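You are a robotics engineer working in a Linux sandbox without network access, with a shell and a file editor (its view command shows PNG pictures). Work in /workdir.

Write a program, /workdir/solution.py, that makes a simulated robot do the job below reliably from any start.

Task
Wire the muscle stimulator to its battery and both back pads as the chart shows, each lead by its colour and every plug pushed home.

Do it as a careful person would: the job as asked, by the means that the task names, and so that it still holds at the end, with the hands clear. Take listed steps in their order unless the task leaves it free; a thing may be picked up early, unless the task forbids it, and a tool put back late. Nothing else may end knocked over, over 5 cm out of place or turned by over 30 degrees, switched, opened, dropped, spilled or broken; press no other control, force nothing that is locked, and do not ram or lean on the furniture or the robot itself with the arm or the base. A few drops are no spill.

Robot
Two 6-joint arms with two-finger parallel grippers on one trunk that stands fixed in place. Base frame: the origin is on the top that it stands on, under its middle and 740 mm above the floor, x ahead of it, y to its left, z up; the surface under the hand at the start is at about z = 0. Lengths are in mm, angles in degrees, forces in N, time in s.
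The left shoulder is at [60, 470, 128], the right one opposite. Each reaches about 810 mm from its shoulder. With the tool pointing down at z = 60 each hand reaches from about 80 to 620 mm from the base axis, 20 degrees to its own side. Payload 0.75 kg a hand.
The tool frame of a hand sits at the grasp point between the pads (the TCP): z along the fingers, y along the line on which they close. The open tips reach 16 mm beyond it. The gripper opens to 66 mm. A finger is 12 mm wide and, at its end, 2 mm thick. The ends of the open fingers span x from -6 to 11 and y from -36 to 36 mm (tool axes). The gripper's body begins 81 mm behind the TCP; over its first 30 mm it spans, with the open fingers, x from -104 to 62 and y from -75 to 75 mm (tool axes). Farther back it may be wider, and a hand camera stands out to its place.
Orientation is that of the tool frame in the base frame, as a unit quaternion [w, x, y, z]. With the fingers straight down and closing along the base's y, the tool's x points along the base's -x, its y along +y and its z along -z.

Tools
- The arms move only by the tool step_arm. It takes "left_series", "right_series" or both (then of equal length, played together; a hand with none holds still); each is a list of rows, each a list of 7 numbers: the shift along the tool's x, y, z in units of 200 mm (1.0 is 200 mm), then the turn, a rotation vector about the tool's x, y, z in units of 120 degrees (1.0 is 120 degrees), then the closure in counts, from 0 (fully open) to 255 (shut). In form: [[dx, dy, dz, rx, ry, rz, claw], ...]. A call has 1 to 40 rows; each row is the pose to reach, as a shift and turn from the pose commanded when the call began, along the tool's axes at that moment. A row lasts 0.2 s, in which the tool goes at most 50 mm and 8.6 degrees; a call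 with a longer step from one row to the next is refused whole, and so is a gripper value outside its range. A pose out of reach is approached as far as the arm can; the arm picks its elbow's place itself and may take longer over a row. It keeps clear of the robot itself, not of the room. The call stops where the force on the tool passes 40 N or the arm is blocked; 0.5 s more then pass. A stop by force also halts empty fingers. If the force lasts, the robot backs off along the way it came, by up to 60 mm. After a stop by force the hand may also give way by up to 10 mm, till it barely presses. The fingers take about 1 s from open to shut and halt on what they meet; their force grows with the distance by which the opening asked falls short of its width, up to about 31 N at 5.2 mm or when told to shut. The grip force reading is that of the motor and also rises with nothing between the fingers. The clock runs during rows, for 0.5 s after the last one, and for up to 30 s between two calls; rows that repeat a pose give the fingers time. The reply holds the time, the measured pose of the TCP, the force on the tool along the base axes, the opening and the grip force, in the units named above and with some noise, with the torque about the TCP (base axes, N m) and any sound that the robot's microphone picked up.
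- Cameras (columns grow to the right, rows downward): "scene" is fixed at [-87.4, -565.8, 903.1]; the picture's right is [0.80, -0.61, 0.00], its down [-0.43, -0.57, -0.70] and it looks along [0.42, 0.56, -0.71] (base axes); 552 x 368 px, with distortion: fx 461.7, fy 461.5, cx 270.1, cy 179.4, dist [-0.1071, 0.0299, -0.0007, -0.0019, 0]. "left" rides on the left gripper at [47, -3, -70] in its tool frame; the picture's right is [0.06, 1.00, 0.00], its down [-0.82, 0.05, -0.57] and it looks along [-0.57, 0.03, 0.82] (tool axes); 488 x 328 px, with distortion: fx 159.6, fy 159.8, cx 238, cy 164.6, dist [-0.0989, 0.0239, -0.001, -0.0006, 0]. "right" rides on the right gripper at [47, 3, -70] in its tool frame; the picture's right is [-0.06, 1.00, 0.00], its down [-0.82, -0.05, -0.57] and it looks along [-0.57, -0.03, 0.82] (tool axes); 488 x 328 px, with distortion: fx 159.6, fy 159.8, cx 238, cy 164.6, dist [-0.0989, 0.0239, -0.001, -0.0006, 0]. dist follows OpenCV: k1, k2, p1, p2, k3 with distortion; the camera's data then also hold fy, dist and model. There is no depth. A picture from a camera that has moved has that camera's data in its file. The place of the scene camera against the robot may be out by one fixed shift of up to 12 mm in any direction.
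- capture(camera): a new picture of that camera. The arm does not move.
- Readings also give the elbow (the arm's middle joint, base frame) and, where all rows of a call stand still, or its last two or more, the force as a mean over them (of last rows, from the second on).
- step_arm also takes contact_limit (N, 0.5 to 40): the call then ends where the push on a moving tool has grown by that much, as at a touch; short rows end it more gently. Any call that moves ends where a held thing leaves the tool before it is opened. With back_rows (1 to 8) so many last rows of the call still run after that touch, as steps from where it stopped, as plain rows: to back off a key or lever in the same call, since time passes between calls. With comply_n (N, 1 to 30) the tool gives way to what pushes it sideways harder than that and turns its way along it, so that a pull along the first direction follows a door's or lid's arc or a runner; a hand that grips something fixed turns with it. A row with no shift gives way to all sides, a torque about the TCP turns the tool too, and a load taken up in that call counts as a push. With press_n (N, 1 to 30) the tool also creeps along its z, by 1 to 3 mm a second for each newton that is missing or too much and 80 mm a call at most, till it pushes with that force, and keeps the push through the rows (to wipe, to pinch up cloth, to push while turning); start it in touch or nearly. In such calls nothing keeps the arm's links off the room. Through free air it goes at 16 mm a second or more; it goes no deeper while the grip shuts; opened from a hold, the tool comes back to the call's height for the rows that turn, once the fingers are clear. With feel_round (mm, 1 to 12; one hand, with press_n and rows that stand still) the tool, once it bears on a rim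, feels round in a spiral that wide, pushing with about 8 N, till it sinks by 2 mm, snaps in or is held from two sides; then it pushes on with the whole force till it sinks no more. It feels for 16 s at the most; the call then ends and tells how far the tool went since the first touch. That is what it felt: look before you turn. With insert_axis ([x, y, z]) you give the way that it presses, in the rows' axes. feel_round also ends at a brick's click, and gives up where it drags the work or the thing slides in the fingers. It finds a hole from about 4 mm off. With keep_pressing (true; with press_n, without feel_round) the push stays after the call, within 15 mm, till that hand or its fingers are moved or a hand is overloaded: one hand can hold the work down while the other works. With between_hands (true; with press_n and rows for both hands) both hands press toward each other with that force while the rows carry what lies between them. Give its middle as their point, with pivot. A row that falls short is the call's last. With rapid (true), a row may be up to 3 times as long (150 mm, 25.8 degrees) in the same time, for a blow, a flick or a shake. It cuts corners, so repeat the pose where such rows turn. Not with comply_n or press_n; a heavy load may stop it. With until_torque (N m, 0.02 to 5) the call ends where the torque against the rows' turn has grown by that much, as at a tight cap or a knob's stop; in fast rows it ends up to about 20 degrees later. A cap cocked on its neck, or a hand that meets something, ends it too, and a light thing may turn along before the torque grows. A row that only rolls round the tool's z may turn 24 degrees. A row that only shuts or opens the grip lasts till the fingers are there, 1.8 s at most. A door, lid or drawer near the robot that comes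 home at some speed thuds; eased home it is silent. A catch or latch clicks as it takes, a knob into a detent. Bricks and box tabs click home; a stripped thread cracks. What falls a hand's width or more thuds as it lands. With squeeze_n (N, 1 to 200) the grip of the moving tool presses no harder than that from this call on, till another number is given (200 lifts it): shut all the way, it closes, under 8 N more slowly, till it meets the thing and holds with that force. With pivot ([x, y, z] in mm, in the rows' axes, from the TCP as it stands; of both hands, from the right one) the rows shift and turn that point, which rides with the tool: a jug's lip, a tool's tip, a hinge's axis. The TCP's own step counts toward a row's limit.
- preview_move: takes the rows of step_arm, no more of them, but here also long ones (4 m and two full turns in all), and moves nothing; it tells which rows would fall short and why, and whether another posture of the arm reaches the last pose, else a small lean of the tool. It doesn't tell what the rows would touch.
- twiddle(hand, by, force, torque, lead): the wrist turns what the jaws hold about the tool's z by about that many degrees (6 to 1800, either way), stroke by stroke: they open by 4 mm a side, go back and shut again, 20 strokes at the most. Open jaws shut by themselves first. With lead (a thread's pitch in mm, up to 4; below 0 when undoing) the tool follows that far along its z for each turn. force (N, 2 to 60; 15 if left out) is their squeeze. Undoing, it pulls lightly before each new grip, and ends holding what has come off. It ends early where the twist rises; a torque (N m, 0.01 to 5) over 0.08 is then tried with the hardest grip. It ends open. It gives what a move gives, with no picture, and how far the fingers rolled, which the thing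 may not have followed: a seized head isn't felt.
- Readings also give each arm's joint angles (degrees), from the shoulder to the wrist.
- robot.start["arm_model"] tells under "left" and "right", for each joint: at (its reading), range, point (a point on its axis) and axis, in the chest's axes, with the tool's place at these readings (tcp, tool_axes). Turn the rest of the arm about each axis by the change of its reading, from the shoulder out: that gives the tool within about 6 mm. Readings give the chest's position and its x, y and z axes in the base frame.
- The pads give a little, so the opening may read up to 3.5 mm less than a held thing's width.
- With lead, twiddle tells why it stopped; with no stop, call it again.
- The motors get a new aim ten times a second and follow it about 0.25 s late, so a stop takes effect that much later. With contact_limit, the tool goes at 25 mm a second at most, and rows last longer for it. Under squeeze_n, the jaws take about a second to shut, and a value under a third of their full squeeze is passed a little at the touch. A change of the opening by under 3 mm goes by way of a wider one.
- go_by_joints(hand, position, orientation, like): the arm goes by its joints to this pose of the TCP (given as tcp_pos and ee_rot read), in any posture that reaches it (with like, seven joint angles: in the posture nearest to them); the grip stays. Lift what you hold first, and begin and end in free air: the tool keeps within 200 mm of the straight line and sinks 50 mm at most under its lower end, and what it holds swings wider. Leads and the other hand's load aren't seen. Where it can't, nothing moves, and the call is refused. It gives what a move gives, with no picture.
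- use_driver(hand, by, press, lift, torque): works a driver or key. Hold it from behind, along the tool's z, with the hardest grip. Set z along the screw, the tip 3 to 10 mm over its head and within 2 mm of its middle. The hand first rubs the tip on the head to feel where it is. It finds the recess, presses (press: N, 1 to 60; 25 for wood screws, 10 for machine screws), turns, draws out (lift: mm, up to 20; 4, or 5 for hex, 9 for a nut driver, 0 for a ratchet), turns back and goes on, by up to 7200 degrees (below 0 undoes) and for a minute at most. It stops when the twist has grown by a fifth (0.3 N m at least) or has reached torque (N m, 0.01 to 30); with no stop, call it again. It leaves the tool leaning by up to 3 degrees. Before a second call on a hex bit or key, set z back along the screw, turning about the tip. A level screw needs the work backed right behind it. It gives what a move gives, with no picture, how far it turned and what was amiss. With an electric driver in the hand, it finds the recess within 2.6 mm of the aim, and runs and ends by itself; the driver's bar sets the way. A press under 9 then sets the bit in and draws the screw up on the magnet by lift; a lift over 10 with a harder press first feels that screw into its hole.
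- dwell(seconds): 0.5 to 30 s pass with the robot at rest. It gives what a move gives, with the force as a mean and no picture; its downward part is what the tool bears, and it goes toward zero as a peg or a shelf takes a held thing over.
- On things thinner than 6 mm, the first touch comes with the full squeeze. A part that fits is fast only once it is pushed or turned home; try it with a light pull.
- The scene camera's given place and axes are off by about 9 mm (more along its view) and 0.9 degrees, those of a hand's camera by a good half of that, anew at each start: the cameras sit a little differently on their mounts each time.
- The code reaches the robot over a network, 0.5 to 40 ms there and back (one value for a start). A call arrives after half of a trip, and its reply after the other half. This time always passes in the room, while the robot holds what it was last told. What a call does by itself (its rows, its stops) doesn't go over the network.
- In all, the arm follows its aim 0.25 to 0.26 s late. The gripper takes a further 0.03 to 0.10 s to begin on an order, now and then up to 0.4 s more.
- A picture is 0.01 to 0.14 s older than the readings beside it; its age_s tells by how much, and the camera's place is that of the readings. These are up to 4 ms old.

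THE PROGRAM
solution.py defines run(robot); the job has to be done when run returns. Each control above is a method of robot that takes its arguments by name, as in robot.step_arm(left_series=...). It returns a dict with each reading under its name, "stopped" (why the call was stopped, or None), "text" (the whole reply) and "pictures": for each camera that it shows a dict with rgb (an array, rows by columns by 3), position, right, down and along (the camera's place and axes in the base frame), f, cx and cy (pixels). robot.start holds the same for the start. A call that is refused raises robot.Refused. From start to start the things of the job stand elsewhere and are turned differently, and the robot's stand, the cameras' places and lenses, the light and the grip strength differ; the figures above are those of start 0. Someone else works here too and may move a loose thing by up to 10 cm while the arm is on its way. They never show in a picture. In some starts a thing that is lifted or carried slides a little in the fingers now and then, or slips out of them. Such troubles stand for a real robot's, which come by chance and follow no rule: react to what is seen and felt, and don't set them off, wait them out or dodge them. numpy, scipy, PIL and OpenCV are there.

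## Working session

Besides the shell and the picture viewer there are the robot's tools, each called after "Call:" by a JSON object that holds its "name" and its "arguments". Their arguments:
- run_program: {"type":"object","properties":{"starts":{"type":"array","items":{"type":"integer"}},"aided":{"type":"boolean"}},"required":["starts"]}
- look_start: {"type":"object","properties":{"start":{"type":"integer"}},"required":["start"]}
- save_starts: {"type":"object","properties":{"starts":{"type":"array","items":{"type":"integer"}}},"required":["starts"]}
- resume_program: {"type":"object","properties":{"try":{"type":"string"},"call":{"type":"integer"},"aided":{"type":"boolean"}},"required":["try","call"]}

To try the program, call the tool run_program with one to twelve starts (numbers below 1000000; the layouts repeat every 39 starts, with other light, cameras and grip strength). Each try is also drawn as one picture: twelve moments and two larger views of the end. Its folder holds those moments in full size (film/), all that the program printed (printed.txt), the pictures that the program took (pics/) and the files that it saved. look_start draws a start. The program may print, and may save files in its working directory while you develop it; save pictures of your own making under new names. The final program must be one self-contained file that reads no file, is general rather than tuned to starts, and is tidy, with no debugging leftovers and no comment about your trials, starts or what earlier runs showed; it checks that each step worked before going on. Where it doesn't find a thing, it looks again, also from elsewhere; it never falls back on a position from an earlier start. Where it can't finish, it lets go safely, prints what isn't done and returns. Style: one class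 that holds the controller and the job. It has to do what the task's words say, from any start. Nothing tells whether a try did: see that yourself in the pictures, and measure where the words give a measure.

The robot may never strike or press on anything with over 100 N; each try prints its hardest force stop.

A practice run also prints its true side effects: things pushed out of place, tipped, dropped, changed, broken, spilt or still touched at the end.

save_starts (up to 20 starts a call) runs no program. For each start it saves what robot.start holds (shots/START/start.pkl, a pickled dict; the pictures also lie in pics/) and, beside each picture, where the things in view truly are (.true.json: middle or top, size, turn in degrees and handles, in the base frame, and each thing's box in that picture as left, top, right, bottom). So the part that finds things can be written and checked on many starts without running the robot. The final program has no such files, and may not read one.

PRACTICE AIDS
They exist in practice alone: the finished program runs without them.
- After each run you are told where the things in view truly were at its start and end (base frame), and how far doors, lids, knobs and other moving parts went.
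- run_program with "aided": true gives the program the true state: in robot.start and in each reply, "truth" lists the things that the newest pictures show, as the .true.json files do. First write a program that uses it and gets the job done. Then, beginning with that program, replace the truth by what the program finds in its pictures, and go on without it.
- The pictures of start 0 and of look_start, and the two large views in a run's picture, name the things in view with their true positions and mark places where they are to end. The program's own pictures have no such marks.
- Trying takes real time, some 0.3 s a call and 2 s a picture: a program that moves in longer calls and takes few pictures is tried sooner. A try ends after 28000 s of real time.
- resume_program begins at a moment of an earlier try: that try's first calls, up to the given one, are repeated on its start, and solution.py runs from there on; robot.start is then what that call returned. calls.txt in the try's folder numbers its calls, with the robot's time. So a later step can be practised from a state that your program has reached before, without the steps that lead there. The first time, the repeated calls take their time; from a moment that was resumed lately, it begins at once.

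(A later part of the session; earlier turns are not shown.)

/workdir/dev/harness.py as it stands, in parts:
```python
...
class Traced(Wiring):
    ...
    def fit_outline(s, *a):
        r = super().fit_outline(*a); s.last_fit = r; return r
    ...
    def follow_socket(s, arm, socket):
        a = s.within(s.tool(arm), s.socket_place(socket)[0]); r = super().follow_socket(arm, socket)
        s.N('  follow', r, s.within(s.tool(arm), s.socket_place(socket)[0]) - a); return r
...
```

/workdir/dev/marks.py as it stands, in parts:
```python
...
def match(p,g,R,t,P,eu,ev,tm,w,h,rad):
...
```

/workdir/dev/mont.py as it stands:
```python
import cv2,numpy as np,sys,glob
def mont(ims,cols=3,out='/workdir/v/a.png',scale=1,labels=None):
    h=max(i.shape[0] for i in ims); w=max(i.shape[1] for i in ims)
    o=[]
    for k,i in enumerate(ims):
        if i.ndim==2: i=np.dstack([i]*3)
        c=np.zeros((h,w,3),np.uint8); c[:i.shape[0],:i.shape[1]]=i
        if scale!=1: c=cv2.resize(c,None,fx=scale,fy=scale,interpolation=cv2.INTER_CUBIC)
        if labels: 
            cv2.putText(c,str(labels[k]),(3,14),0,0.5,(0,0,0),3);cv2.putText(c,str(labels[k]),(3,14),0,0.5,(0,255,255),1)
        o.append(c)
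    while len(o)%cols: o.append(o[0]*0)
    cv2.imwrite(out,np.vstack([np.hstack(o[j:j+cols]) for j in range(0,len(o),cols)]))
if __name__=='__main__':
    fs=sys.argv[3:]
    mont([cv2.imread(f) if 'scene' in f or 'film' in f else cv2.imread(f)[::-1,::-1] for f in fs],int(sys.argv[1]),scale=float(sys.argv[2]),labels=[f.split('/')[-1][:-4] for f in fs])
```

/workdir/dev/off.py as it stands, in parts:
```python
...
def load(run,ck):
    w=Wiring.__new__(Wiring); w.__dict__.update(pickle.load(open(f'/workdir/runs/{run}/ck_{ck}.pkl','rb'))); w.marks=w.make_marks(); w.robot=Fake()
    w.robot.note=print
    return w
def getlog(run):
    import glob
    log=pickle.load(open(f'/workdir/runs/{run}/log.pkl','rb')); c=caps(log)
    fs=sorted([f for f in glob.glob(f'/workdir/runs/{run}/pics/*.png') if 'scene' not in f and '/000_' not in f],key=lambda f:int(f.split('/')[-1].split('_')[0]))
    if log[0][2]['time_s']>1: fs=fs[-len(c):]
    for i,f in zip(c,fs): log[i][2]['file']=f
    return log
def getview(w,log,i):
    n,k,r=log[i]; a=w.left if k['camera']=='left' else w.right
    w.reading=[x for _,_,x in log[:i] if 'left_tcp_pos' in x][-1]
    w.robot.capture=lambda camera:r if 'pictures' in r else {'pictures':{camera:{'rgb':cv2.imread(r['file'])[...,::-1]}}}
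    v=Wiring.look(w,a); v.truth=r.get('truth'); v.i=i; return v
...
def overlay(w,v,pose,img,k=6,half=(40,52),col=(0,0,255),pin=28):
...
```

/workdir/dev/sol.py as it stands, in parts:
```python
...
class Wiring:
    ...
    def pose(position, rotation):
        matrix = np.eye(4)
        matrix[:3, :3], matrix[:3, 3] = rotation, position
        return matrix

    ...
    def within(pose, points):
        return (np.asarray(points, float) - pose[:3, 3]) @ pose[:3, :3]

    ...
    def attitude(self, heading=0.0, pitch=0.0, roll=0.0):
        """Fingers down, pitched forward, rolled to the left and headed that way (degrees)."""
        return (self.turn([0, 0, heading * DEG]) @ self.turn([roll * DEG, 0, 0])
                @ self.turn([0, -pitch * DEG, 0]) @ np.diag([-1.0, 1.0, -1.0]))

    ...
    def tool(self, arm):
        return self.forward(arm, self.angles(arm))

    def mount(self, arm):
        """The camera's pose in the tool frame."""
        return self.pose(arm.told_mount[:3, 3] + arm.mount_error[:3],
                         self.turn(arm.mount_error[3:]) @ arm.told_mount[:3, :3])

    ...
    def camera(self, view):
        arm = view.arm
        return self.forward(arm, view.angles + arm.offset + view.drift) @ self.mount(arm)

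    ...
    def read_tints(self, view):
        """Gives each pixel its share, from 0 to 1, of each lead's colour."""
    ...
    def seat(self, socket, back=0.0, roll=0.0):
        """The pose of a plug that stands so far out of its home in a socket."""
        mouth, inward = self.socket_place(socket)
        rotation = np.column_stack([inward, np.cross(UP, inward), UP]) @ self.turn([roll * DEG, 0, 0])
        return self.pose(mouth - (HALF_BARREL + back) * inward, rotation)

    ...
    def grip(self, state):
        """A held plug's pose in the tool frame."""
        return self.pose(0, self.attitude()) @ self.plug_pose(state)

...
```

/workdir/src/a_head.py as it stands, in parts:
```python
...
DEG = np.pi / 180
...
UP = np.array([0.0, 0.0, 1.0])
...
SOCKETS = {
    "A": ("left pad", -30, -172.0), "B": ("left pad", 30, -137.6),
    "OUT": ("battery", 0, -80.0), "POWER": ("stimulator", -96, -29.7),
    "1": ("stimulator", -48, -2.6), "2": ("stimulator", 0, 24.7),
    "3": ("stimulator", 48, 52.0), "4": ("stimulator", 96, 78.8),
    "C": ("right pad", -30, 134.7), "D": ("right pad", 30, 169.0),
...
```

```bash
cd /workdir; wc -l runs/011*/notes.txt; head -130 runs/011_start21/notes.txt | cut -c1-170
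```

```text
  414 runs/011_start0/notes.txt
  468 runs/011_start2/notes.txt
  332 runs/011_start21/notes.txt
 1214 total
[20 27s] calibrate True {'right': [434.2, -232.2, -0.1], 'stimu': [434.2, -8.1, -0.0], 'batte': [432.5, 177.1, -3.9], 'left ': [417.2, 316.6, 10.3], 'chart': [552.7, 36.1
[20 27s] chart Ayel Bred OUTbla POWERbla 1red 2yel 3gre 4blu Cblu Dgre
[20 28s]   saw yellow(334,355 h91 s0.93) blue(308,258 h92 s0.88)
[20 28s]   saw yellow(357,-164 h-89 s0.89)
[20 29s]   saw blue(308,257 h93 s0.96) black(263,354 h92 s0.85) red(252,225 h93 s0.89) green(201,222 h86 s0.83)
[20 29s]   saw black(262,-165 h-91 s0.72)
[20 30s]   saw blue(309,250 h92 s0.73)
[20 31s]   saw yellow(358,-167 h-87 s0.94) blue(339,-261 h-89 s0.87) black(260,-165 h-92 s0.79) red(290,-292 h-89 s0.89) green(167,-299 h-94 s0.84)
[20 32s]   saw blue(308,252 h95 s0.89)
[20 32s]   saw yellow(359,-168 h-86 s0.87) blue(339,-267 h-85 s0.87)
[20 32s]   saw blue(311,173 h78 s0.66)
[20 33s]   saw blue(338,-266 h-86 s0.88) black(262,-168 h-90 s0.63) red(289,-298 h-87 s0.82) red(296,-153 h-68 s0.42)
[20 34s]   saw yellow(351,73 h83 s0.48) blue(308,250 h94 s0.87) red(251,218 h94 s0.90) green(201,217 h87 s0.88)
[20 34s]   saw yellow(358,-168 h-86 s0.91) blue(340,-262 h-86 s0.83)
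[25 49s]   saw yellow(337,356 h93 s0.85) blue(310,257 h95 s0.72) black(298,638 h172 s0.41)
[25 49s]   saw yellow(360,-167 h-88 s0.86) blue(337,-226 h-86 s0.39) black(264,-167 h-91 s0.90) red(255,215 h94 s0.87) green(169,-299 h-94 s0.94) green(204,213 h87 s0.69)
[25 49s] checkpoint  25
[25 49s] == NEXT yellow ['A', '2'] ['yellow(334,355 h91 s0.93)', 'yellow(358,-168 h-86 s0.91)']
[25 50s] take yellow(358,-168 h-86 s0.91) right 0 15 0
[28 55s]   saw yellow(360,-166 h-88 s0.87)
[29 56s]   settle 1 [0.27 1.42 2.44]
[30 57s]   saw yellow(360,-165 h-88 s0.82)
[31 57s]   settle 1 [-0.39 -0.11 -0.6 ]
[33 60s]   closed 14.1 33.5 [ 357.96 -163.56   21.49] [-0.8, 1.5, 5.8]
[35 65s]   grip [ -1.04   0.   -10.06   0.   -15.  ] -> [  0.51  -0.51 -12.71  -1.08 -14.38] 0.78 14.1
[37 76s]   settle 1 [-0.34  0.42 -0.49]
[38 77s]   grip [  0.51  -0.51 -12.71  -1.08 -14.38] -> [  1.    -0.02 -13.46  -0.75 -12.02] 0.83 14.1
[38 77s]   follow True [ 0.68 -1.3   1.27]
[40 82s]   settle 2 [-0.93  1.01 -0.77]
[41 82s]   grip [  1.    -0.02 -13.46  -0.75 -12.02] -> [  1.23   0.05 -14.47  -2.12 -10.98] 0.84 14.1
[41 82s]   follow True [0.97 0.65 0.41]
[42 85s]   settle 1 [ 1.76 -0.67 -0.19]
[43 86s]   grip [  1.23   0.05 -14.47  -2.12 -10.98] -> [  1.54  -0.29 -15.14   0.26  -9.81] 0.82 14.1
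[43 86s]   follow True [-1.6  -2.31 -0.12]
[49 97s]   settle 6 [-2.13  1.5  -2.57]
[49 97s] push 2 right 0 slack 0.82
[50 99s]     f 0.0 [-14.4   2.6   4.8] [0.6 0.2] [-10 -13  -1] ([409, -4, 47], 85)
[51 101s]     f 0.2 [-14.2   3.4   4.1] [ 0.5 -0. ] [-12 -13  -1] ([409, -3, 46], 85)
[52 102s]     f 0.6 [-14.1   3.5   4.1] [0.1 0. ] [-12 -14  -2] ([409, -3, 46], 85)
[53 104s]     f 0.9 [-14.    3.3   4.1] [ 0.5 -0. ] [-13 -13  -1] ([409, -3, 46], 84)
[54 105s]     f 1.3 [-13.8   4.2   2.4] [0.4 0.2] [0 7 5] ([409, -2, 44], 85)
[55 107s]     f 1.6 [-14.1   3.5   2.9] [0.7 0.1] [-15 -13  -2] ([410, -3, 45], 85)
[56 109s]     f 2.0 [-13.7   3.6   2.6] [0.8 0.3] [ 3 14  3] ([410, -3, 44], 85)
[57 111s]     f 2.3 [-13.8   3.1   2.9] [0.6 0.3] [-12  -8  -3] ([410, -3, 45], 85)
[58 112s]     f 2.7 [-13.8   3.2   2.9] [0.6 0.3] [-16 -13  -2] ([410, -3, 45], 85)
[59 113s]     f 3.0 [-13.8   3.1   3.1] [0.6 0.4] [-13  -6  -1] ([410, -3, 45], 85)
[60 114s]     f 3.4 [-13.7   3.    3. ] [0.7 0.5] [-21 -16  -3] ([410, -3, 45], 85)
[61 116s]     f 3.7 [-13.6   3.2   2.5] [1. 1.] [ 0 13  4] ([410, -3, 44], 85)
[62 117s]     f 4.1 [-13.7   3.    2.4] [1.  1.1] [-19 -11  -4] ([410, -3, 44], 86)
[63 119s]     f 4.4 [-13.6   2.9   2.3] [1.1 1.2] [-21 -13  -2] ([410, -3, 44], 86)
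[64 121s]     f 4.8 [-12.7   2.9   2.8] [1.1 1.4] [-10   3   2] ([411, -3, 45], 86)
[65 122s]     f 5.0 [-12.6   2.9   2.8] [1.  1.5] [-4 14  3] ([411, -3, 44], 86)
[66 123s]     f 5.6 [-12.6   2.9   2.8] [1.1 1.6] [-4 14  1] ([411, -3, 44], 86)
[67 125s]     f 6.1 [-12.3   2.7   2.8] [1.2 1.8] [-13   2  -1] ([411, -3, 44], 86)
[68 126s]     f 6.6 [-12.2   2.5   3. ] [1.6 2. ] [-18   0  -1] ([411, -4, 45], 85)
[69 128s]     f 7.1 [-12.1   2.4   3. ] [1.7 2.2] [-12   8   3] ([411, -4, 45], 85)
[70 130s]     f 7.6 [-12.    2.3   3.2] [1.7 2.5] [-23  -6  -1] ([411, -4, 45], 85)
[71 131s]     f 8.1 [-11.9   2.2   3.3] [1.8 2.6] [-22  -1   0] ([411, -4, 45], 85)
[72 133s]     f 8.7 [-11.7   2.1   3.4] [1.9 2.8] [-26  -5   0] ([411, -4, 45], 84)
[73 135s]     f 9.2 [-8.6  2.5  7.6] [2.  3.6] [-32 -13   3] ([411, -3, 48], 76)
[74 138s] step_arm SAYS ['stopped in row 1 (right hand): the arm was blocked; the commanded pose is now the measured one']
[74 138s]     f 9.1 [ 2.5  2.3 17.4] [1.8 5.1] [5 6 1] ([415, -4, 57], 35)
[75 142s]     f 0.0 [ 0.4  3.9 21.3] [1.9 5.3] [10 15 -1] ([414, -3, 60], 35)
[75 142s] PUSHED 2 16.4 False
[80 149s]   refresh stimulator True [-6.42 -2.27  0.15] 6
[80 149s] GAP 2 None [ 0. -0.] 0.0
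[82 152s]   refresh stimulator True [ 0.53  0.38 -0.11] 7
[82 152s] GAP 2 None [0. 0.] 0.0
[84 155s]   refresh stimulator True [-0.52 -0.54  0.23] 5
[84 155s] GAP 2 None [0. 0.] 0.0
[84 155s] SETBACK no yellow plug is seen in socket 2
[84 155s] checkpoint  84
[84 155s] == NEXT yellow ['A', '2'] ['yellow(334,355 h91 s0.93)', 'yellow(351,73 h83 s0.48)']
[85 155s] preview_move SAYS ['every row is in reach']
[85 155s] take yellow(334,355 h91 s0.93) left 0 15 0
[88 164s]   saw yellow(334,385 h96 s0.88)
[88 164s] SETBACK the yellow plug has moved
[89 165s] checkpoint  89
[89 165s] == NEXT yellow ['A', '2'] ['yellow(334,385 h96 s0.88)', 'yellow(351,73 h83 s0.48)']
[90 165s] preview_move SAYS ['every row is in reach']
[90 165s] take yellow(334,385 h96 s0.88) left 0 15 0
[92 167s]   saw yellow(335,386 h96 s0.91)
[94 169s]   settle 2 [ 0.59 -1.27  0.21]
[95 170s]   saw yellow(335,386 h96 s0.86)
[97 172s]   settle 2 [-0.12 -0.67 -0.34]
[99 177s]   closed 14.1 32.5 [335.44 383.69  21.65] [-1.4, -0.6, 2.9]
[101 183s]   grip [ -0.62   0.   -10.34   0.   -15.  ] -> [  0.79  -0.08 -11.94  -0.46 -13.46] 0.71 14.1
[103 199s]   settle 1 [1.32 0.8  0.61]
[104 199s]   grip [  0.79  -0.08 -11.94  -0.46 -13.46] -> [  1.53   0.05 -12.34   1.25 -10.78] 0.84 14.1
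[104 199s]   follow True [0.07 0.12 0.09]
[105 204s]   settle 1 [ 2.09 -0.12 -0.16]
[106 205s]   grip [  1.53   0.05 -12.34   1.25 -10.78] -> [  1.58   0.26 -13.27   2.12 -10.09] 0.85 14.1
[106 205s]   follow True [-0.56 -0.33 -0.19]
[107 209s]   settle 1 [ 1.71  0.52 -0.68]
[108 210s]   grip [  1.58   0.26 -13.27   2.12 -10.09] -> [  1.77   0.42 -13.75   2.16  -8.67] 0.82 14.1
[108 210s]   follow True [ 0.01  0.32 -0.09]
[110 215s]   settle 2 [0.38 0.38 0.05]
[110 215s] push A left 0 slack 22.66
[111 217s]     f 0.0 [-14.8   0.8  -0.1] [-0.1 -0.1] [-7  1  0] ([386, 343, 42], 83)
[112 220s]     f 0.2 [-12.8   0.6  -0. ] [-0.1 -0.1] [-7  2  0] ([388, 343, 42], 83)
[113 222s]     f 0.5 [-12.4   0.8  -0. ] [-0.2 -0.3] [-9  0  1] ([388, 344, 42], 83)
[114 224s]     f 1.4 [-12.3   0.9  -0.3] [-0.2 -0.3] [-15   3   5] ([388, 344, 41], 83)
[115 226s]     f 2.4 [-12.1   0.9  -0.8] [-0.2 -0.4] [-17   2   5] ([388, 344, 41], 84)
[116 230s]     f 3.3 [-11.6   1.5  -0.7] [-0.5 -0.3] [-18   1   3] ([389, 344, 41], 85)
[117 233s]     f 4.2 [-5.1  2.6 -0.6] [-0.9  0.7] [-11   0   0] ([395, 347, 41], 87)
[118 237s]     f 3.0 [-2.4  3.3 -1.1] [-0.8  0.4] [-16   2   2] ([397, 348, 41], 87)
[119 239s]     f 3.1 [-1.4  3.5 -1.8] [-1.4  0. ] [-17   1   4] ([398, 348, 40], 89)
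[120 243s] step_arm SAYS ['heard: snap']
[120 243s]     f 3.8 [ 2.   3.6 -1.9] [-1.7  0.1] [-15   0   2] ([402, 349, 40], 89)
[121 246s]     f 0.0 [ 2.2  3.4 -2. ] [-1.6  0.2] [ 1 -1  1] ([402, 349, 40], 89)
[121 246s] PUSHED A 16.02 True
[125 252s]   refresh left pad True [-1.33 -0.4  -0.15] 2
[125 252s] GAP A 1.32 [-1.32  0.4 ] 0.9
[125 252s] checkpoint  125
[125 252s] == NEXT yellow ['2'] ['yellow(351,73 h83 s0.48)']
[125 252s] take yellow(351,73 h83 s0.48) left 0 15 0
[127 257s]   saw
[127 257s] SETBACK the yellow plug is not where it was seen
[128 258s] checkpoint  128
[128 258s] == NEXT yellow ['2'] []
[132 266s]   saw black(221,637 h171 s0.43)
[132 266s]   saw blue(341,-263 h-89 s0.87) black(263,-166 h-91 s0.82) red(288,-266 h-91 s0.35) green(169,-299 h-92 s0.92)
[135 270s]   saw blue(309,257 h92 s0.81) black(133,686 h176 s0.40)
[135 271s]   saw yellow(389,-26 h-20 s0.88) blue(342,-252 h-85 s0.74) black(263,-165 h-91 s0.66) black(260,-405 h169 s0.33) red(291,-293 h-88 s0.90) green(169,-298 h-93 s
[135 271s] take yellow(389,-26 h-20 s0.88) right 0 15 0
[138 277s]   saw yellow(387,-26 h-19 s0.91)
[139 278s]   settle 1 [-0.64  0.81 -1.13]
[140 279s]   saw
[142 281s]   settle 2 [0.59 0.19 0.9 ]
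[144 284s]   closed 14.2 32.8 [384.06 -25.24  21.55] [-0.7, 0.9, 3.5]
```

View /workdir/runs/011_start21/film.png

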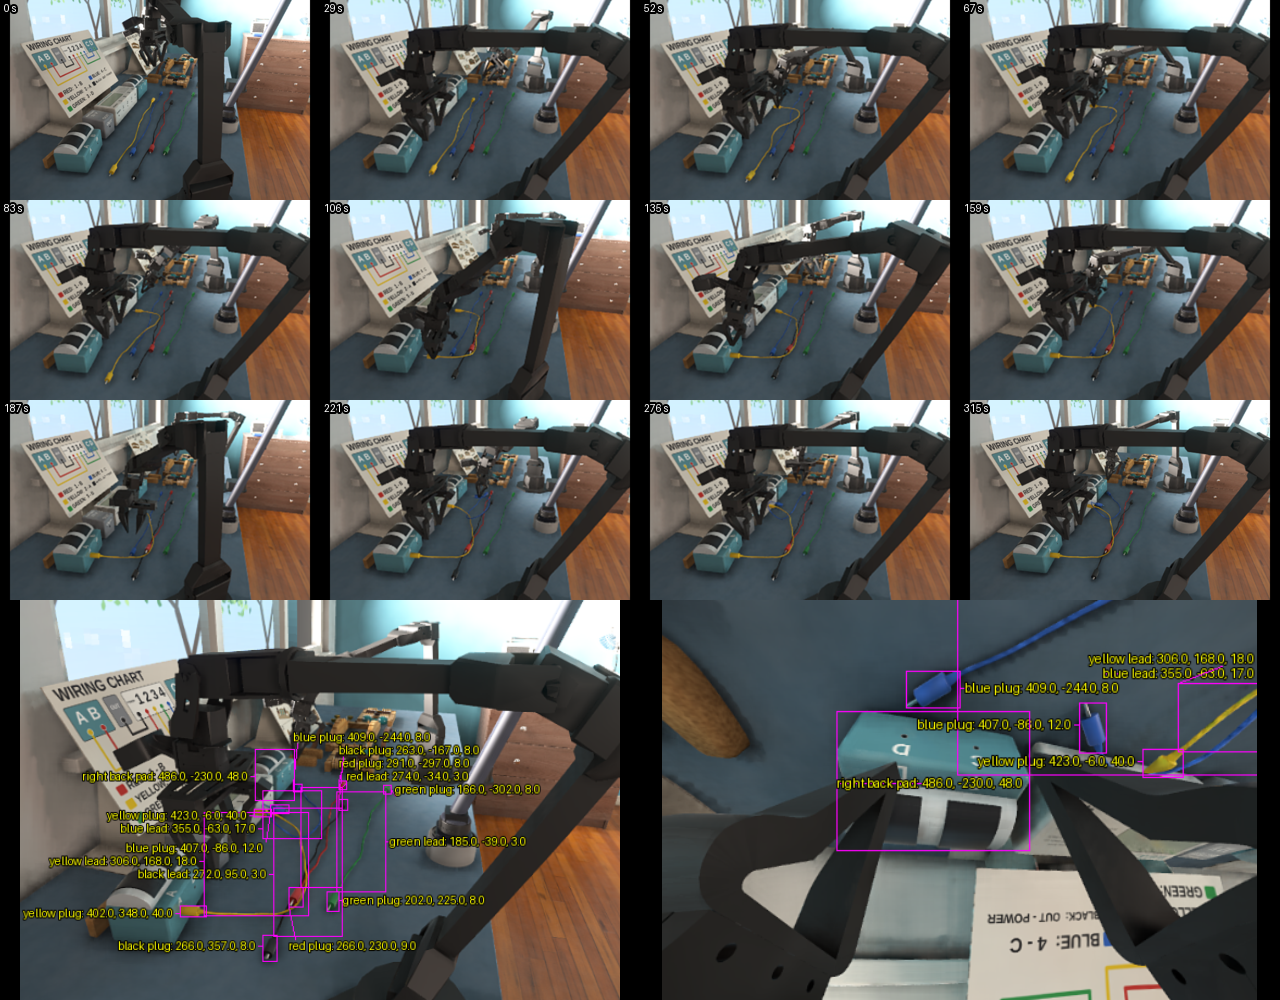

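```bash
cd /workdir; tail -n +131 runs/011_start21/notes.txt | grep -v -e checkpoint -e preview_move | awk '/     f /{n++; if(n<=3||n%4==0)print; next}{n=0;print}' | cut -c1-140
```

```text
[146 291s]   grip [  0.18   0.   -10.45   0.   -15.  ] -> [  0.59  -0.2  -12.23  -1.68 -14.49] 0.83 14.2
[148 300s]   settle 1 [1.73 0.14 0.74]
[149 301s]   grip [  0.59  -0.2  -12.23  -1.68 -14.49] -> [  1.15   0.   -12.1   -2.13 -10.56] 0.84 14.2
[149 301s]   follow True [ 1.14  1.52 -0.55]
[151 309s]   settle 2 [-0.28 -1.07  0.62]
[152 310s]   grip [  1.15   0.   -12.1   -2.13 -10.56] -> [  1.05  -0.03 -12.89  -2.97 -10.15] 0.85 14.2
[152 310s]   follow True [0.53 0.02 0.23]
[153 314s]   settle 1 [ 1.41 -0.65 -0.98]
[154 315s]   grip [  1.05  -0.03 -12.89  -2.97 -10.15] -> [  1.07  -0.33 -13.35  -1.39  -7.5 ] 0.83 14.2
[154 315s]   follow True [-1.77 -2.32 -0.25]
[156 321s]   settle 2 [-0.47 -0.03 -0.21]
[156 321s] push 2 right 0 slack 0.06
[157 323s]     f 0.0 [-15.    0.4   1. ] [-0.  -0.1] [-10 -13  -1] ([410, -6, 43], 83)
[158 325s]     f 0.2 [-12.6   0.6   0.8] [-0. -0.] [-10 -14  -1] ([412, -6, 43], 83)
[159 328s]     f 0.2 [-11.6   0.5   0.8] [ 0.1 -0.1] [-13 -14   0] ([413, -6, 43], 83)
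[160 330s]     f 0.5 [-11.    0.5   0.6] [ 0.1 -0.2] [-15 -18   0] ([414, -6, 43], 83)
[164 338s]     f 1.5 [-7.6  0.2  0.6] [ 0. -0.] [-18 -17  -1] ([417, -6, 43], 83)
[168 344s]     f 2.9 [-7.4  0.1  0.5] [0.4 0.2] [ 0 12  2] ([417, -6, 43], 83)
[172 350s]     f 4.3 [-5.6 -0.  -0.2] [0.7 1.2] [-3 10  2] ([419, -7, 42], 84)
[176 357s]     f 5.7 [-4.8 -0.1 -0.5] [0.8 1.7] [-3 16  3] ([419, -7, 42], 85)
[179 363s] step_arm SAYS ['heard: snap']
[179 363s]     f 6.9 [-0.9 -0.6 -1.1] [1.3 2.7] [-28 -14  -2] ([423, -7, 41], 86)
[180 366s]     f 0.0 [-1.3  0.2 -1. ] [1.4 2.6] [ 2  2 -1] ([423, -7, 41], 86)
[180 366s] PUSHED 2 13.1 True
[184 372s]   refresh stimulator True [ 1.11  1.24 -0.02] 5
[184 372s] GAP 2 1.8 [-1.8   0.08] 0.88
[184 372s] == NEXT blue ['4', 'C'] ['blue(309,257 h92 s0.81)', 'blue(341,-263 h-89 s0.87)']
[184 372s] take blue(309,257 h92 s0.81) left 0 15 0
[187 379s]   saw blue(309,254 h94 s0.91)
[188 380s]   settle 1 [0.29 1.13 1.06]
[189 381s]   saw blue(309,252 h94 s0.85)
[190 382s]   settle 1 [-0.26  0.97  0.69]
[192 385s]   closed 13.9 33.4 [308.79 249.82  22.13] [-0.8, 1.1, 3.5]
[194 389s]   grip [ -0.57   0.   -10.86   0.   -15.  ] -> [  0.68  -0.38 -12.02  -1.28 -13.05] 0.52 13.9
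[196 401s]   grip [  0.68  -0.38 -12.02  -1.28 -13.05] -> [  2.41  -0.42 -13.05  -0.6  -12.01] 0.77 13.9
[196 401s] lay left [316.   -24.67]
[203 422s]   saw blue(312,-30 h4 s0.87) blue(314,-143 h-114 s0.39)
[203 422s] == NEXT blue ['4', 'C'] ['blue(312,-30 h4 s0.87)', 'blue(341,-263 h-89 s0.87)']
[203 422s] take blue(312,-30 h4 s0.87) right 0 15 0
[206 431s]   saw blue(311,-29 h5 s0.88) blue(302,-253 h-99 s0.63)
[207 433s]   settle 1 [ 0.46 -0.4   1.15]
[208 434s]   saw blue(310,-28 h5 s0.45) blue(330,-102 h62 s0.36)
[211 437s]   settle 3 [ 3.02 -0.17  2.31]
[213 442s]   closed 14.2 33.0 [307.95 -27.02  24.28] [-4.1, -7.2, 1.8]
[215 449s]   grip [ -1.33   0.   -12.87   0.   -15.  ] -> [ -0.17  -0.2  -12.53  -2.55 -13.09] 0.73 14.2
[217 459s]   settle 1 [-0.32  0.36  0.87]
[218 460s]   grip [ -0.17  -0.2  -12.53  -2.55 -13.09] -> [  0.75  -0.29 -12.58  -3.59 -11.75] 0.8 14.2
[218 460s]   follow True [ 1.41  2.43 -0.21]
[220 465s]   settle 2 [-1.32  1.29 -1.15]
[221 466s]   grip [  0.75  -0.29 -12.58  -3.59 -11.75] -> [  0.55  -0.65 -14.08  -3.89 -10.52] 0.73 14.1
[221 466s]   follow True [ 0.39 -0.84  0.49]
[223 471s]   settle 2 [1.27 0.44 0.37]
[224 472s]   grip [  0.55  -0.65 -14.08  -3.89 -10.52] -> [  1.05  -0.87 -15.07  -2.82  -8.42] 0.74 14.1
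[224 472s]   follow True [ 0.27 -0.95  0.43]
[230 485s]   settle 6 [1.01 0.05 0.59]
[230 485s] push 4 right 0 slack 0.24
[231 487s]     f 0.0 [-14.6  -1.4  -0.6] [0.2 0. ] [-6 -7  0] ([410, -102, 39], 83)
[232 489s]     f 0.0 [-14.    0.6  -1.8] [ 0.2 -0.3] [-10  -9   0] ([410, -100, 38], 83)
[233 491s]     f 0.4 [-13.9   0.7  -1.6] [ 0.  -0.5] [-8 -5  0] ([410, -100, 39], 82)
[234 492s]     f 0.9 [-13.8   0.6  -1.6] [ 0.1 -0.4] [ 2  8 -1] ([410, -100, 39], 82)
[238 498s]     f 2.9 [-13.7   0.5  -1.5] [0.6 0.1] [-11  -2  -2] ([411, -100, 39], 82)
[242 503s]     f 4.8 [-13.3   0.5  -1.1] [1.2 0.7] [-19  -4   0] ([411, -100, 39], 82)
[246 509s]     f 7.4 [-12.1  -0.2   0. ] [2.  1.7] [-20  -1   3] ([411, -101, 39], 80)
[250 516s]     f 9.7 [ 9.  -4.8  8.6] [2.  4.9] [-26  -4   3] ([422, -106, 46], 28)
[252 523s] PUSHED 4 21.14 False
[256 528s]   refresh stimulator True [-11.94   4.22   0.09] 6
[256 528s] GAP 4 23.08 [-23.08  11.87] 0.44
[261 532s]   settle 4 [-1.43 -0.26 -0.27]
[262 534s]   closed 0.0 25.9 [ 396.64 -106.1    54.74] [5.4, 7.5, -1.5]
[262 534s] push 4 right 0 slack 0
[263 535s]     f 0.0 [-17.6  -0.3   0. ] [-0.1  0.3] [-6 -7  0]
[264 535s]     f 0.0 [-17.2  -0.1   0.3] [-0.1  0.3] [-1  0 -1]
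[264 535s] PUSHED 4 -3.6 False
[268 539s]   refresh stimulator True [ 0.61  0.56 -0.11] 5
[268 539s] GAP 4 None [-4.41  1.42] -0.21
[270 541s]   refresh stimulator True [-0.15  0.02  0.09] 2
[270 542s] GAP 4 None [-36.5    5.31] 0.23
[272 544s]   refresh stimulator False [0. 0. 0.] 1
[272 544s] SETBACK no blue plug is seen in socket 4
[272 544s] == NEXT blue ['4', 'C'] ['blue(311,173 h78 s0.66)', 'blue(341,-263 h-89 s0.87)']
[272 544s] take blue(311,173 h78 s0.66) right 0 42 0
[274 547s]   saw
[274 547s] SETBACK the blue plug is not where it was seen
[275 549s] == NEXT blue ['4', 'C'] ['blue(302,-253 h-99 s0.63)', 'blue(341,-263 h-89 s0.87)']
[275 549s] take blue(341,-263 h-89 s0.87) right 0 15 0
[278 555s]   saw blue(329,-266 h-96 s0.79)
[278 555s] SETBACK the blue plug has moved
[279 556s] == NEXT blue ['4', 'C'] ['blue(314,-143 h-114 s0.39)', 'blue(329,-266 h-96 s0.79)']
[279 556s] take blue(329,-266 h-96 s0.79) right 0 15 0
[281 558s]   saw blue(328,-266 h-96 s0.78)
[282 559s]   settle 1 [-1.24  0.57 -0.16]
[283 560s]   saw blue(328,-266 h-97 s0.78)
[284 561s]   settle 1 [ 0.99 -0.09 -0.04]
[286 564s]   closed 14.1 33.7 [ 329.13 -263.98   21.19] [1.1, 2.0, 4.4]
[288 569s]   grip [ -0.97   0.    -9.77   0.   -15.  ] -> [  0.03  -0.24 -11.49  -1.15 -13.36] 0.8 14.1
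[290 582s]   settle 1 [-0.02 -0.27  0.83]
[291 583s]   grip [  0.03  -0.24 -11.49  -1.15 -13.36] -> [  0.01  -0.48 -11.73  -3.17 -12.16] 0.8 14.2
[291 583s]   follow True [-0.17  0.38 -0.15]
[292 587s]   settle 1 [ 0.03 -0.09  0.73]
[293 588s]   grip [  0.01  -0.48 -11.73  -3.17 -12.16] -> [  0.02  -0.39 -12.19  -3.71 -11.63] 0.82 14.2
[293 588s]   follow True [ 0.01 -0.38  0.12]
[294 591s]   settle 1 [ 0.32 -0.24  0.31]
[295 592s]   grip [  0.02  -0.39 -12.19  -3.71 -11.63] -> [  0.08  -0.35 -12.52  -3.44 -10.15] 0.83 14.2
[295 592s]   follow True [ 0.08 -0.34  0.1 ]
[298 597s]   settle 3 [ 0.56 -0.48 -0.27]
[298 597s] push C right 0 slack 0.58
[299 598s]     f 0.0 [-14.8  -0.4  -0.5] [-0.1 -0.2] [-7 -5  0] ([408, -200, 40], 84)
[300 600s]     f 0.1 [-13.7   1.   -0.9] [ 0.2 -0.4] [-9 -5  0] ([409, -198, 40], 84)
[301 601s]     f 0.5 [-13.5   0.9  -0.6] [-0.  -0.4] [-1  1 -4] ([410, -198, 40], 84)
[302 603s]     f 1.2 [-13.    0.6  -0.3] [ 0.3 -0.2] [ 0  6 -1] ([410, -199, 40], 84)
[306 608s]     f 4.0 [-12.6   0.2  -0.4] [ 0.8 -0.1] [-19  -5   0] ([410, -199, 40], 84)
[310 614s]     f 7.6 [-12.   -1.1  -0.5] [2.  0.6] [-25  -2  -5] ([411, -200, 40], 84)
[314 622s]     f 10.5 [-6.4 -1.4 -2.4] [3.4 1.5] [-34  -7   0] ([411, -201, 39], 87)
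[316 627s] PUSHED C 8.74 False
[320 633s]   refresh right pad True [ 2.32 -0.53  0.19] 2
[320 633s] GAP C None [ 0. -0.] 0.0
[322 635s]   refresh right pad True [-0.8   0.45 -0.01] 3
[322 635s] GAP C None [0. 0.] -0.0
[324 638s]   refresh right pad True [ 0.67 -0.86 -0.31] 3
[324 638s] GAP C None [0. 0.] 0.0
[324 638s] SETBACK no blue plug is seen in socket C
[324 638s] Traceback (most recent call last):
  File "solution.py", line 1359, in wrapped
    try: step(*a)
         ~~~~^^^^
  File "solution.py", line 1356, in next_plug
    s.N('== NEXT', colour, s.empty_sockets(colour), [P(p) for p in s.loose_plugs(colour)]); return super().next_plug(colour)
                                                                                                   ~~~~~~~~~~~~~~~~~^^^^^^^^
  File "solution.py", line 1274, in next_plug
    self.make_sure(way.arm, socket)
    ~~~~~~~~~~~~~~^^^^^^^^^^^^^^^^^
  File "solution.py", line 1238, in make_sure
    raise self.Setback(f"no {self.wiring[socket]} plug is seen in socket {socket}")
<run_path>.Wiring.Setback: no blue plug is seen in socket C

During handling of the above exception, another exception occurred:

Traceback (most recent call last):
  File "solution.py", line 1409, in run
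    try: experiment(L)
         ~~~~~~~~~~^^^
  File "solution.py", line 1413, in experiment
    Traced(L).work()
    ~~~~~~~~~~~~~~^^
  File "solution.py", line 1316, in work
    self.attempt(self.next_plug, colour)
    ~~~~~~~~~~~~^^^^^^^^^^^^^^^^^^^^^^^^
  File "solution.py", line 1365, in attempt
    return super().attempt(wrapped, *a)
           ~~~~~~~~~~~~~~~^^^^^^^^^^^^^
  File "solution.py", line 1299, in attempt
    step(*arguments)
    ~~~~^^^^^^^^^^^^
  File "solution.py", line 1362, in wrapped
    if s.count > LIMIT or os.path.exists('/workdir/STOP'): raise RuntimeError('too many')
                                                           ^^^^^^^^^^^^^^^^^^^^^^^^^^^^^^
RuntimeError: too many
```

```bash
cd /workdir; cat > dev/t30.py <<'E'
from off import *
import re,glob
for run in sys.argv[1:]:
    log=getlog(run); cks=sorted(int(f.split('_')[-1][:-4]) for f in glob.glob(f'/workdir/runs/{run}/ck_*.pkl'))
    w=load(run,cks[0]); col=None
    for l in open(f'/workdir/runs/{run}/notes.txt'):
        m=re.match(r'\[(\d+) ',l)
        if not m: continue
        i=int(m[1])
        if '] take' in l: col=l.split()[3].split('(')[0]; print(l.strip())
        if '  grip' in l:
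            v=getview(w,log,i); T=w.tool(v.arm)
            t=[t for t in v.truth if t['name']==col+' plug' and np.linalg.norm(t['centre']-T[:3,3])<40]
            if not t: continue
            t=t[0]
            pitch=np.arcsin(-T[2,0])/DEG
            print(i,'t',w.reading['time_s'],'toolpitch %.1f'%pitch,'tilt',t['tilt'],'in tool',w.within(T@w.pose(0,w.attitude()),np.array(t['centre'])+[0,0,3.5]).round(1),l.split('->')[1].strip())
print(t)
E
cd dev; python3 t30.py 011_start21 011_start0 | cut -c1-150
```

```text
[25 50s] take yellow(358,-168 h-86 s0.91) right 0 15 0
35 t 46.1 toolpitch 15.4 tilt 91 in tool [  1.6   0.9 -11. ] [  0.51  -0.51 -12.71  -1.08 -14.38] 0.78 14.1
38 t 50.5 toolpitch 14.6 tilt 89 in tool [  5.1   2.9 -13.3] [  1.    -0.02 -13.46  -0.75 -12.02] 0.83 14.1
41 t 52.3 toolpitch 12.1 tilt 87 in tool [  4.6   3.1 -12.8] [  1.23   0.05 -14.47  -2.12 -10.98] 0.84 14.1
43 t 53.1 toolpitch 10.8 tilt 86 in tool [  5.6   3.2 -12.2] [  1.54  -0.29 -15.14   0.26  -9.81] 0.82 14.1
[85 155s] take yellow(334,355 h91 s0.93) left 0 15 0
[90 165s] take yellow(334,385 h96 s0.88) left 0 15 0
101 t 102.8 toolpitch 15.0 tilt 90 in tool [  6.1   0.2 -12.5] [  0.79  -0.08 -11.94  -0.46 -13.46] 0.71 14.1
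104 t 107.2 toolpitch 12.8 tilt 88 in tool [  4.6   1.9 -12.2] [  1.53   0.05 -12.34   1.25 -10.78] 0.84 14.1
106 t 108.4 toolpitch 10.5 tilt 85 in tool [  4.4   1.8 -12.7] [  1.58   0.26 -13.27   2.12 -10.09] 0.85 14.1
108 t 109.2 toolpitch 10.0 tilt 85 in tool [  3.9   1.3 -12.2] [  1.77   0.42 -13.75   2.16  -8.67] 0.82 14.1
[125 252s] take yellow(351,73 h83 s0.48) left 0 15 0
[135 271s] take yellow(389,-26 h-20 s0.88) right 0 15 0
146 t 149.5 toolpitch 14.4 tilt 90 in tool [  3.7   3.2 -10.3] [  0.59  -0.2  -12.23  -1.68 -14.49] 0.83 14.2
149 t 152.0 toolpitch 14.4 tilt 90 in tool [  5.    3.4 -10.7] [  1.15   0.   -12.1   -2.13 -10.56] 0.84 14.2
152 t 154.0 toolpitch 10.4 tilt 86 in tool [  4.7   3.3 -10.9] [  1.05  -0.03 -12.89  -2.97 -10.15] 0.85 14.2
154 t 154.8 toolpitch 10.0 tilt 86 in tool [  5.3   3.7 -10.8] [  1.07  -0.33 -13.35  -1.39  -7.5 ] 0.83 14.2
[184 372s] take blue(309,257 h92 s0.81) left 0 15 0
194 t 194.1 toolpitch 15.6 tilt 91 in tool [  8.5  -0.3 -13.8] [  0.68  -0.38 -12.02  -1.28 -13.05] 0.52 13.9
196 t 197.5 toolpitch 8.1 tilt 83 in tool [  8.5   1.8 -12.8] [  2.41  -0.42 -13.05  -0.6  -12.01] 0.77 13.9
[203 422s] take blue(312,-30 h4 s0.87) right 0 15 0
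215 t 221.5 toolpitch 15.0 tilt 90 in tool [  6.7   2.5 -14.8] [ -0.17  -0.2  -12.53  -2.55 -13.09] 0.73 14.2
218 t 224.4 toolpitch 13.1 tilt 88 in tool [  6.5   2.6 -14.3] [  0.75  -0.29 -12.58  -3.59 -11.75] 0.8 14.2
221 t 226.2 toolpitch 11.6 tilt 86 in tool [  6.6   3.1 -14.1] [  0.55  -0.65 -14.08  -3.89 -10.52] 0.73 14.1
224 t 228.0 toolpitch 10.0 tilt 85 in tool [  6.2   3.6 -14. ] [  1.05  -0.87 -15.07  -2.82  -8.42] 0.74 14.1
[272 544s] take blue(311,173 h78 s0.66) right 0 42 0
[275 549s] take blue(341,-263 h-89 s0.87) right 0 15 0
[279 556s] take blue(329,-266 h-96 s0.79) right 0 15 0
288 t 285.8 toolpitch 14.6 tilt 89 in tool [  0.4  -0.5 -10.4] [  0.03  -0.24 -11.49  -1.15 -13.36] 0.8 14.1
291 t 290.5 toolpitch 13.1 tilt 87 in tool [  4.7   3.2 -11. ] [  0.01  -0.48 -11.73  -3.17 -12.16] 0.8 14.2
293 t 291.7 toolpitch 12.0 tilt 86 in tool [  5.    3.3 -10.3] [  0.02  -0.39 -12.19  -3.71 -11.63] 0.82 14.2
295 t 292.5 toolpitch 11.5 tilt 86 in tool [  4.4   3.9 -10.8] [  0.08  -0.35 -12.52  -3.44 -10.15] 0.83 14.2
[28 51s] take yellow(322,-75 h-91 s0.82) right 0 15 0
38 t 47.9 toolpitch 15.1 tilt 90 in tool [ -1.8   3.7 -10.5] [  1.14   0.47 -12.36   0.42 -14.04] 0.8 14.2
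42 t 53.0 toolpitch 13.2 tilt 88 in tool [  5.9   7.  -15.3] [  1.09   0.28 -12.9    0.22 -11.41] 0.8 14.2
45 t 54.9 toolpitch 10.7 tilt 86 in tool [  6.1   6.9 -14.5] [  0.85   0.27 -13.65   0.38 -10.09] 0.8 14.2
47 t 55.7 toolpitch 9.4 tilt 84 in tool [  5.6   6.9 -14.5] [  0.76   0.09 -13.79   1.95  -9.62] 0.8 14.2
[84 162s] take yellow(329,450 h89 s0.91) left 0 15 0
[89 172s] take yellow(328,472 h101 s0.89) left 0 15 0
[97 185s] take yellow(328,474 h100 s0.90) left 0 15 0
[106 202s] take yellow(329,468 h101 s0.80) left 0 15 0
116 t 130.7 toolpitch 14.9 tilt 90 in tool [  7.5   3.2 -12.6] [  0.64  -0.1  -12.37   0.58 -14.88] 0.77 14.2
119 t 136.1 toolpitch 14.8 tilt 89 in tool [ -1.5   3.1 -10.3] [  0.35   0.54 -13.13   2.56 -13.51] 0.6 14.2
122 t 138.0 toolpitch 13.3 tilt 88 in tool [ -1.    3.7 -10.9] [  0.4    1.05 -14.11   4.28 -12.76] 0.64 14.2
125 t 139.6 toolpitch 12.5 tilt 87 in tool [ -1.8   3.1 -11.2] [  0.54   1.51 -14.77   5.21 -11.19] 0.61 14.2
147 t 160.0 toolpitch 10.9 tilt 90 in tool [ -5.    3.4 -10. ] [ -2.73   1.48 -14.83   4.19  -8.62] 0.72 14.2
149 t 161.3 toolpitch 8.9 tilt 88 in tool [ -5.2   3.3 -10.3] [ -2.52   1.25 -15.01   3.62  -7.07] 0.76 14.2
151 t 162.1 toolpitch 7.1 tilt 87 in tool [ -5.1   4.2 -10.6] [ -2.37   1.06 -14.83   3.15  -5.63] 0.76 14.2
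170 t 180.1 toolpitch 5.6 tilt 84 in tool [-7.5  3.8 -9.7] [ -4.88   0.9  -14.64   2.98  -4.95] 0.77 14.2
172 t 181.3 toolpitch 4.8 tilt 83 in tool [-7.9  3.4 -9.9] [ -4.82   0.79 -14.5    2.64  -4.92] 0.82 14.2
175 t 182.8 toolpitch 4.7 tilt 83 in tool [-7.2  3.5 -9.7] [ -4.86   0.72 -14.34   2.24  -4.93] 0.83 14.2
198 t 203.6 toolpitch 4.6 tilt 83 in tool [-9.9  3.6 -9.5] [ -7.16   0.52 -13.89   2.14  -5.11] 0.84 14.2
200 t 204.8 toolpitch 4.7 tilt 83 in tool [-9.6  3.9 -9.6] [ -7.04   0.51 -13.72   2.1   -5.75] 0.83 14.2
203 t 206.4 toolpitch 5.1 tilt 83 in tool [-10.3   4.5  -9.5] [ -7.12   0.51 -13.62   1.94  -6.17] 0.83 14.2
[263 544s] take red(319,-230 h-80 s0.88) right 0 15 8
273 t 282.6 toolpitch 15.3 tilt 90 in tool [  1.1   6.6 -12.5] [  2.     0.41 -11.54   0.17 -11.87] 0.81 13.9
275 t 285.6 toolpitch 8.1 tilt 83 in tool [  8.6   4.4 -11.9] [ -1.2    0.19 -11.17  -0.18  -8.92] 0.34 13.9
[281 594s] take red(362,35 h-104 s0.83) left 0 8 25
293 t 310.3 toolpitch 6.6 tilt 90 in tool [ -3.8   1.  -12. ] [ -0.24   0.18 -13.56   1.43  -5.65] 0.85 14.2
296 t 315.4 toolpitch 5.3 tilt 87 in tool [  2.3   4.7 -12.1] [ -0.67   0.38 -13.55   1.74  -4.42] 0.81 14.2
298 t 316.7 toolpitch 4.5 tilt 86 in tool [  2.3   5.1 -12.6] [ -1.04   0.43 -13.5    2.03  -3.14] 0.8 14.2
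300 t 317.5 toolpitch 3.2 tilt 85 in tool [  2.6   4.8 -11.8] [ -1.11   0.5  -13.46   1.88  -2.39] 0.82 14.2
[343 716s] take red(337,132 h-13 s0.99) left 0 15 0
353 t 365.9 toolpitch 15.0 tilt 90 in tool [  5.5   4.7 -12.9] [  0.31  -0.21 -11.13   1.85 -14.79] 0.71 14.2
356 t 367.9 toolpitch 14.8 tilt 90 in tool [  5.7   5.4 -13.5] [  0.6    0.09 -11.2    2.92 -12.64] 0.68 14.2
358 t 368.9 toolpitch 12.9 tilt 88 in tool [  5.5   5.  -13.8] [  0.24   0.29 -11.2    3.68 -10.9 ] 0.65 14.2
360 t 369.8 toolpitch 10.9 tilt 85 in tool [  5.9   5.3 -14.1] [  0.26   0.6  -11.36   3.8   -9.56] 0.63 14.2
[416 833s] take red(282,268 h64 s0.86) left 0 15 0
{'name': 'red plug', 'centre': [356.0, 141.0, 38.0], 'size': [16.0, 16.0, 52.0], 'yaw': 94.0, 'tilt': 85, 'foot_top_z': [26.0, 51.0]}
```

```bash
cd /workdir; cat > dev/t31.py <<'E'
from off import *
import re,glob
NAMES={'left pad':'left back pad','right pad':'right back pad','stimulator':'muscle stimulator','battery':'battery box'}
def holds(run):
    log=getlog(run); L=open(f'/workdir/runs/{run}/notes.txt').read().split('\n'); cur=None
    for l in L:
        m=re.match(r'\[(\d+) ',l)
        if not m: continue
        i=int(m[1])
        if '] checkpoint' in l: ck=i
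        if '] take' in l: cur=Record(run=run,log=log,ck=ck,col=l.split()[3].split('(')[0],state=None,follow=[],first=None)
        if cur and '  grip' in l and cur.state is None: cur.state=np.array(l.split('[')[2].split(']')[0].split(),float)*[1,1,1,DEG,DEG]; cur.first=i
        if cur and '  follow True' in l: cur.follow.append(i)
        if cur and '] push' in l: cur.socket=l.split()[3]; yield cur; cur=None
def true_rel(v,h):
    o,al,_=SOCKETS[h.socket]
    d=[t for t in v.truth if t['name']==NAMES[o]]
    if not d: return np.full(3,np.nan)
    d=d[0]; hd=(d['yaw']+90)*DEG; a=np.array([np.cos(hd),np.sin(hd),0]); l=np.array([-a[1],a[0],0])
    home=np.array(d['centre'])-63*a-al*l; home[2]=40
    p=min((t for t in v.truth if t['name']==h.col+' plug'),key=lambda t:np.linalg.norm(t['centre']-home))
    return np.array([a,l,UP])@(p['centre']-home)
if __name__=='__main__':
  ims=[]
  for run in sys.argv[1:]:
    for h in holds(run):
        w=load(run,h.ck); print(run,h.col,h.socket,h.state[:3])
        for i in h.follow:
            v=getview(w,h.log,i); arm=v.arm; w.look=lambda arm:v; w.check_grip=lambda v:None
            w.follow_socket(arm,h.socket); w.read_tints(v)
            tool=w.camera(v)@np.linalg.inv(w.mount(arm))
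            st,sc=w.fit_outline(v,h.col,lambda s:tool@w.grip(s),[h.state],[3,0.5,0.01,0.01*DEG,0.01*DEG])
            est=w.within(w.seat(h.socket),(tool@w.grip(st))[:3,3])
            print('  ',i,st[:2].round(1),'%.2f'%sc,'err',(est-true_rel(v,h)).round(1),[m.socket+m.kind[0] for m,_ in v.seen])
        ims.append(overlay(w,v,tool@w.grip(st),v.rgb,4,(34,70)))
  cv2.imwrite('/workdir/v/a.png',np.vstack([np.hstack(ims[k:k+5]) for k in (0,5)]))
E
cd dev; python3 t31.py 011_start21 011_start0 011_start2 | cut -c1-150
```

```text
011_start21 yellow 2 [ -1.04   0.   -10.06]
   38 [-0.8  0. ] 0.80 err [-4.4  0.3  2.9] ['2h', '2l']
   41 [-1.1  0.6] 0.76 err [-3.1  0.1  3.3] ['2h', '2l']
   43 [-1.1 -0.8] 0.79 err [-5.5  0.5  2.3] ['2h']
011_start21 yellow A [ -0.62   0.   -10.34]
   104 [ 0.5 -0.4] 0.85 err [-2.1  0.4  1. ] ['Ah', 'Al']
   106 [ 0.1 -0.6] 0.81 err [-2.9  0.7  1.4] ['Ah', 'Al']
   108 [ 0.1 -0.4] 0.82 err [-2.4  1.1  0.9] ['Ah', 'Al']
011_start21 yellow 2 [  0.18   0.   -10.45]
   149 [0.4 0.6] 0.80 err [-1.9  0.5  0.3] ['2h', '2l']
   152 [-0.   0.8] 0.77 err [-1.6  0.7  1.1] ['2h', '2l']
   154 [-0.1 -0.1] 0.81 err [-3.9  1.3  0.4] ['2h']
011_start21 blue 4 [ -1.33   0.   -12.87]
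   218 [1.1 0.8] 0.75 err [-2.7  0.3  1.2] ['4h', '4l']
   221 [0.3 0.7] 0.69 err [-3.3  0.2  1.5] ['4h']
   224 [0.2 0. ] 0.72 err [-2.7 -0.1  2.1] ['4h']
011_start21 blue C [-0.97  0.   -9.77]
   291 [-0.8  0.5] 0.74 err [-3.1  0.2  1.6] ['Ch', 'Cl']
   293 [-0.9  0.8] 0.73 err [-3.3  0.5  1.1] ['Ch', 'Cl']
   295 [-1.   0.6] 0.76 err [-2.8  0.   1.8] ['Ch', 'Cl']
011_start0 yellow 2 [ -0.32   0.   -10.53]
   42 [-0.1  0.3] 0.79 err [-4.7 -0.9  2.4] ['2h', '2l']
   45 [-0.7  0.3] 0.79 err [-4.4 -0.   2.5] ['POWERh', '2h']
   47 [-0.9 -0.4] 0.77 err [-6.8  0.3  2.7] ['POWERh', '2h']
011_start0 yellow A [ -0.96   0.   -10.42]
   119 [-0.9 -0.5] 0.69 err [-1.9  0.8 -0.1] ['Ah', 'Al']
   122 [-1.1 -0.7] 0.68 err [-2.9  0.5  0.4] ['Ah', 'Al']
   125 [-1.  -0.5] 0.70 err [-2.1  0.9  0.8] ['Ah', 'Al']
011_start0 red 1 [ -1.17   0.   -14.5 ]
   296 [-0.2 -0.2] 0.86 err [ 0.4  0.5 -2.9] ['1h', '1l']
   298 [-0.5 -0.2] 0.82 err [-0.   0.1 -2.6] ['1h', '1l']
   300 [-0.5 -0.1] 0.84 err [-0.4  0.4 -3.5] ['1h', '1l']
011_start0 red 1 [ -0.66   0.   -10.66]
   356 [ 0.6 -0.9] 0.69 err [-3.9 -0.6  1.1] ['1h', '1l']
   358 [ 0.3 -0.9] 0.69 err [-3.5  0.1  1.9] ['1h', '1l']
   360 [ 0.3 -0.6] 0.71 err [-4.  -0.1  1.9] ['1h', '1l']
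011_start2 yellow 2 [ -0.38   0.   -13.87]
   41 [ 0.1 -0.5] 0.61 err [-4.1  0.1  0.5] ['2h', '2l']
   43 [0.8 0.2] 0.60 err [-2.9  0.6  1.2] ['2h', '2l']
   45 [0.8 0.1] 0.65 err [-2.7  0.7  1.2] ['2h', '2l']
011_start2 yellow A [  0.01   0.   -11.97]
   110 [ 0.1 -0.6] 0.76 err [-1.6 -0.   1.6] ['Ah', 'Al']
   112 [-0.2 -0.7] 0.79 err [-2.9 -0.2  1.7] ['Ah', 'Al']
   114 [-0.2 -0.6] 0.78 err [-2.3  0.3  1.3] ['Ah', 'Al']
011_start2 yellow 2 [ 1.03  0.   -9.28]
   150 [1.1 0.5] 0.62 err [-3.   0.9  0.2] ['2h', '2l']
   152 [1.  0.5] 0.67 err [-3.1  0.6  0.7] ['2h', '2l']
   154 [1.2 0.5] 0.72 err [-2.   0.2  1.1] ['2h', '2l']
011_start2 blue 4 [ -3.08   0.   -16.61]
   316 [-4.8  0.9] 0.43 err [-8.5  0.6  0. ] ['POWERh', '1h', '1l', '4h', '4l']
   318 [-5.   0.8] 0.44 err [-8.8  0.9  0.8] ['POWERh', '1h', '1l', '4l']
   320 [-4.7  0.7] 0.41 err [-8.2  1.1  1.3] ['POWERh', '1h', '1l', '4l']
011_start2 blue C [-0.04  0.   -9.69]
   366 [-1.  -0.4] 0.69 err [-1.9 -1.1 -0.1] ['Ch', 'Cl']
   368 [-0.9 -0.4] 0.79 err [-2.  -0.9  1. ] ['Cl']
   371 [-0.7 -0.4] 0.81 err [-1.9 -0.3  0.6] ['Cl']
```

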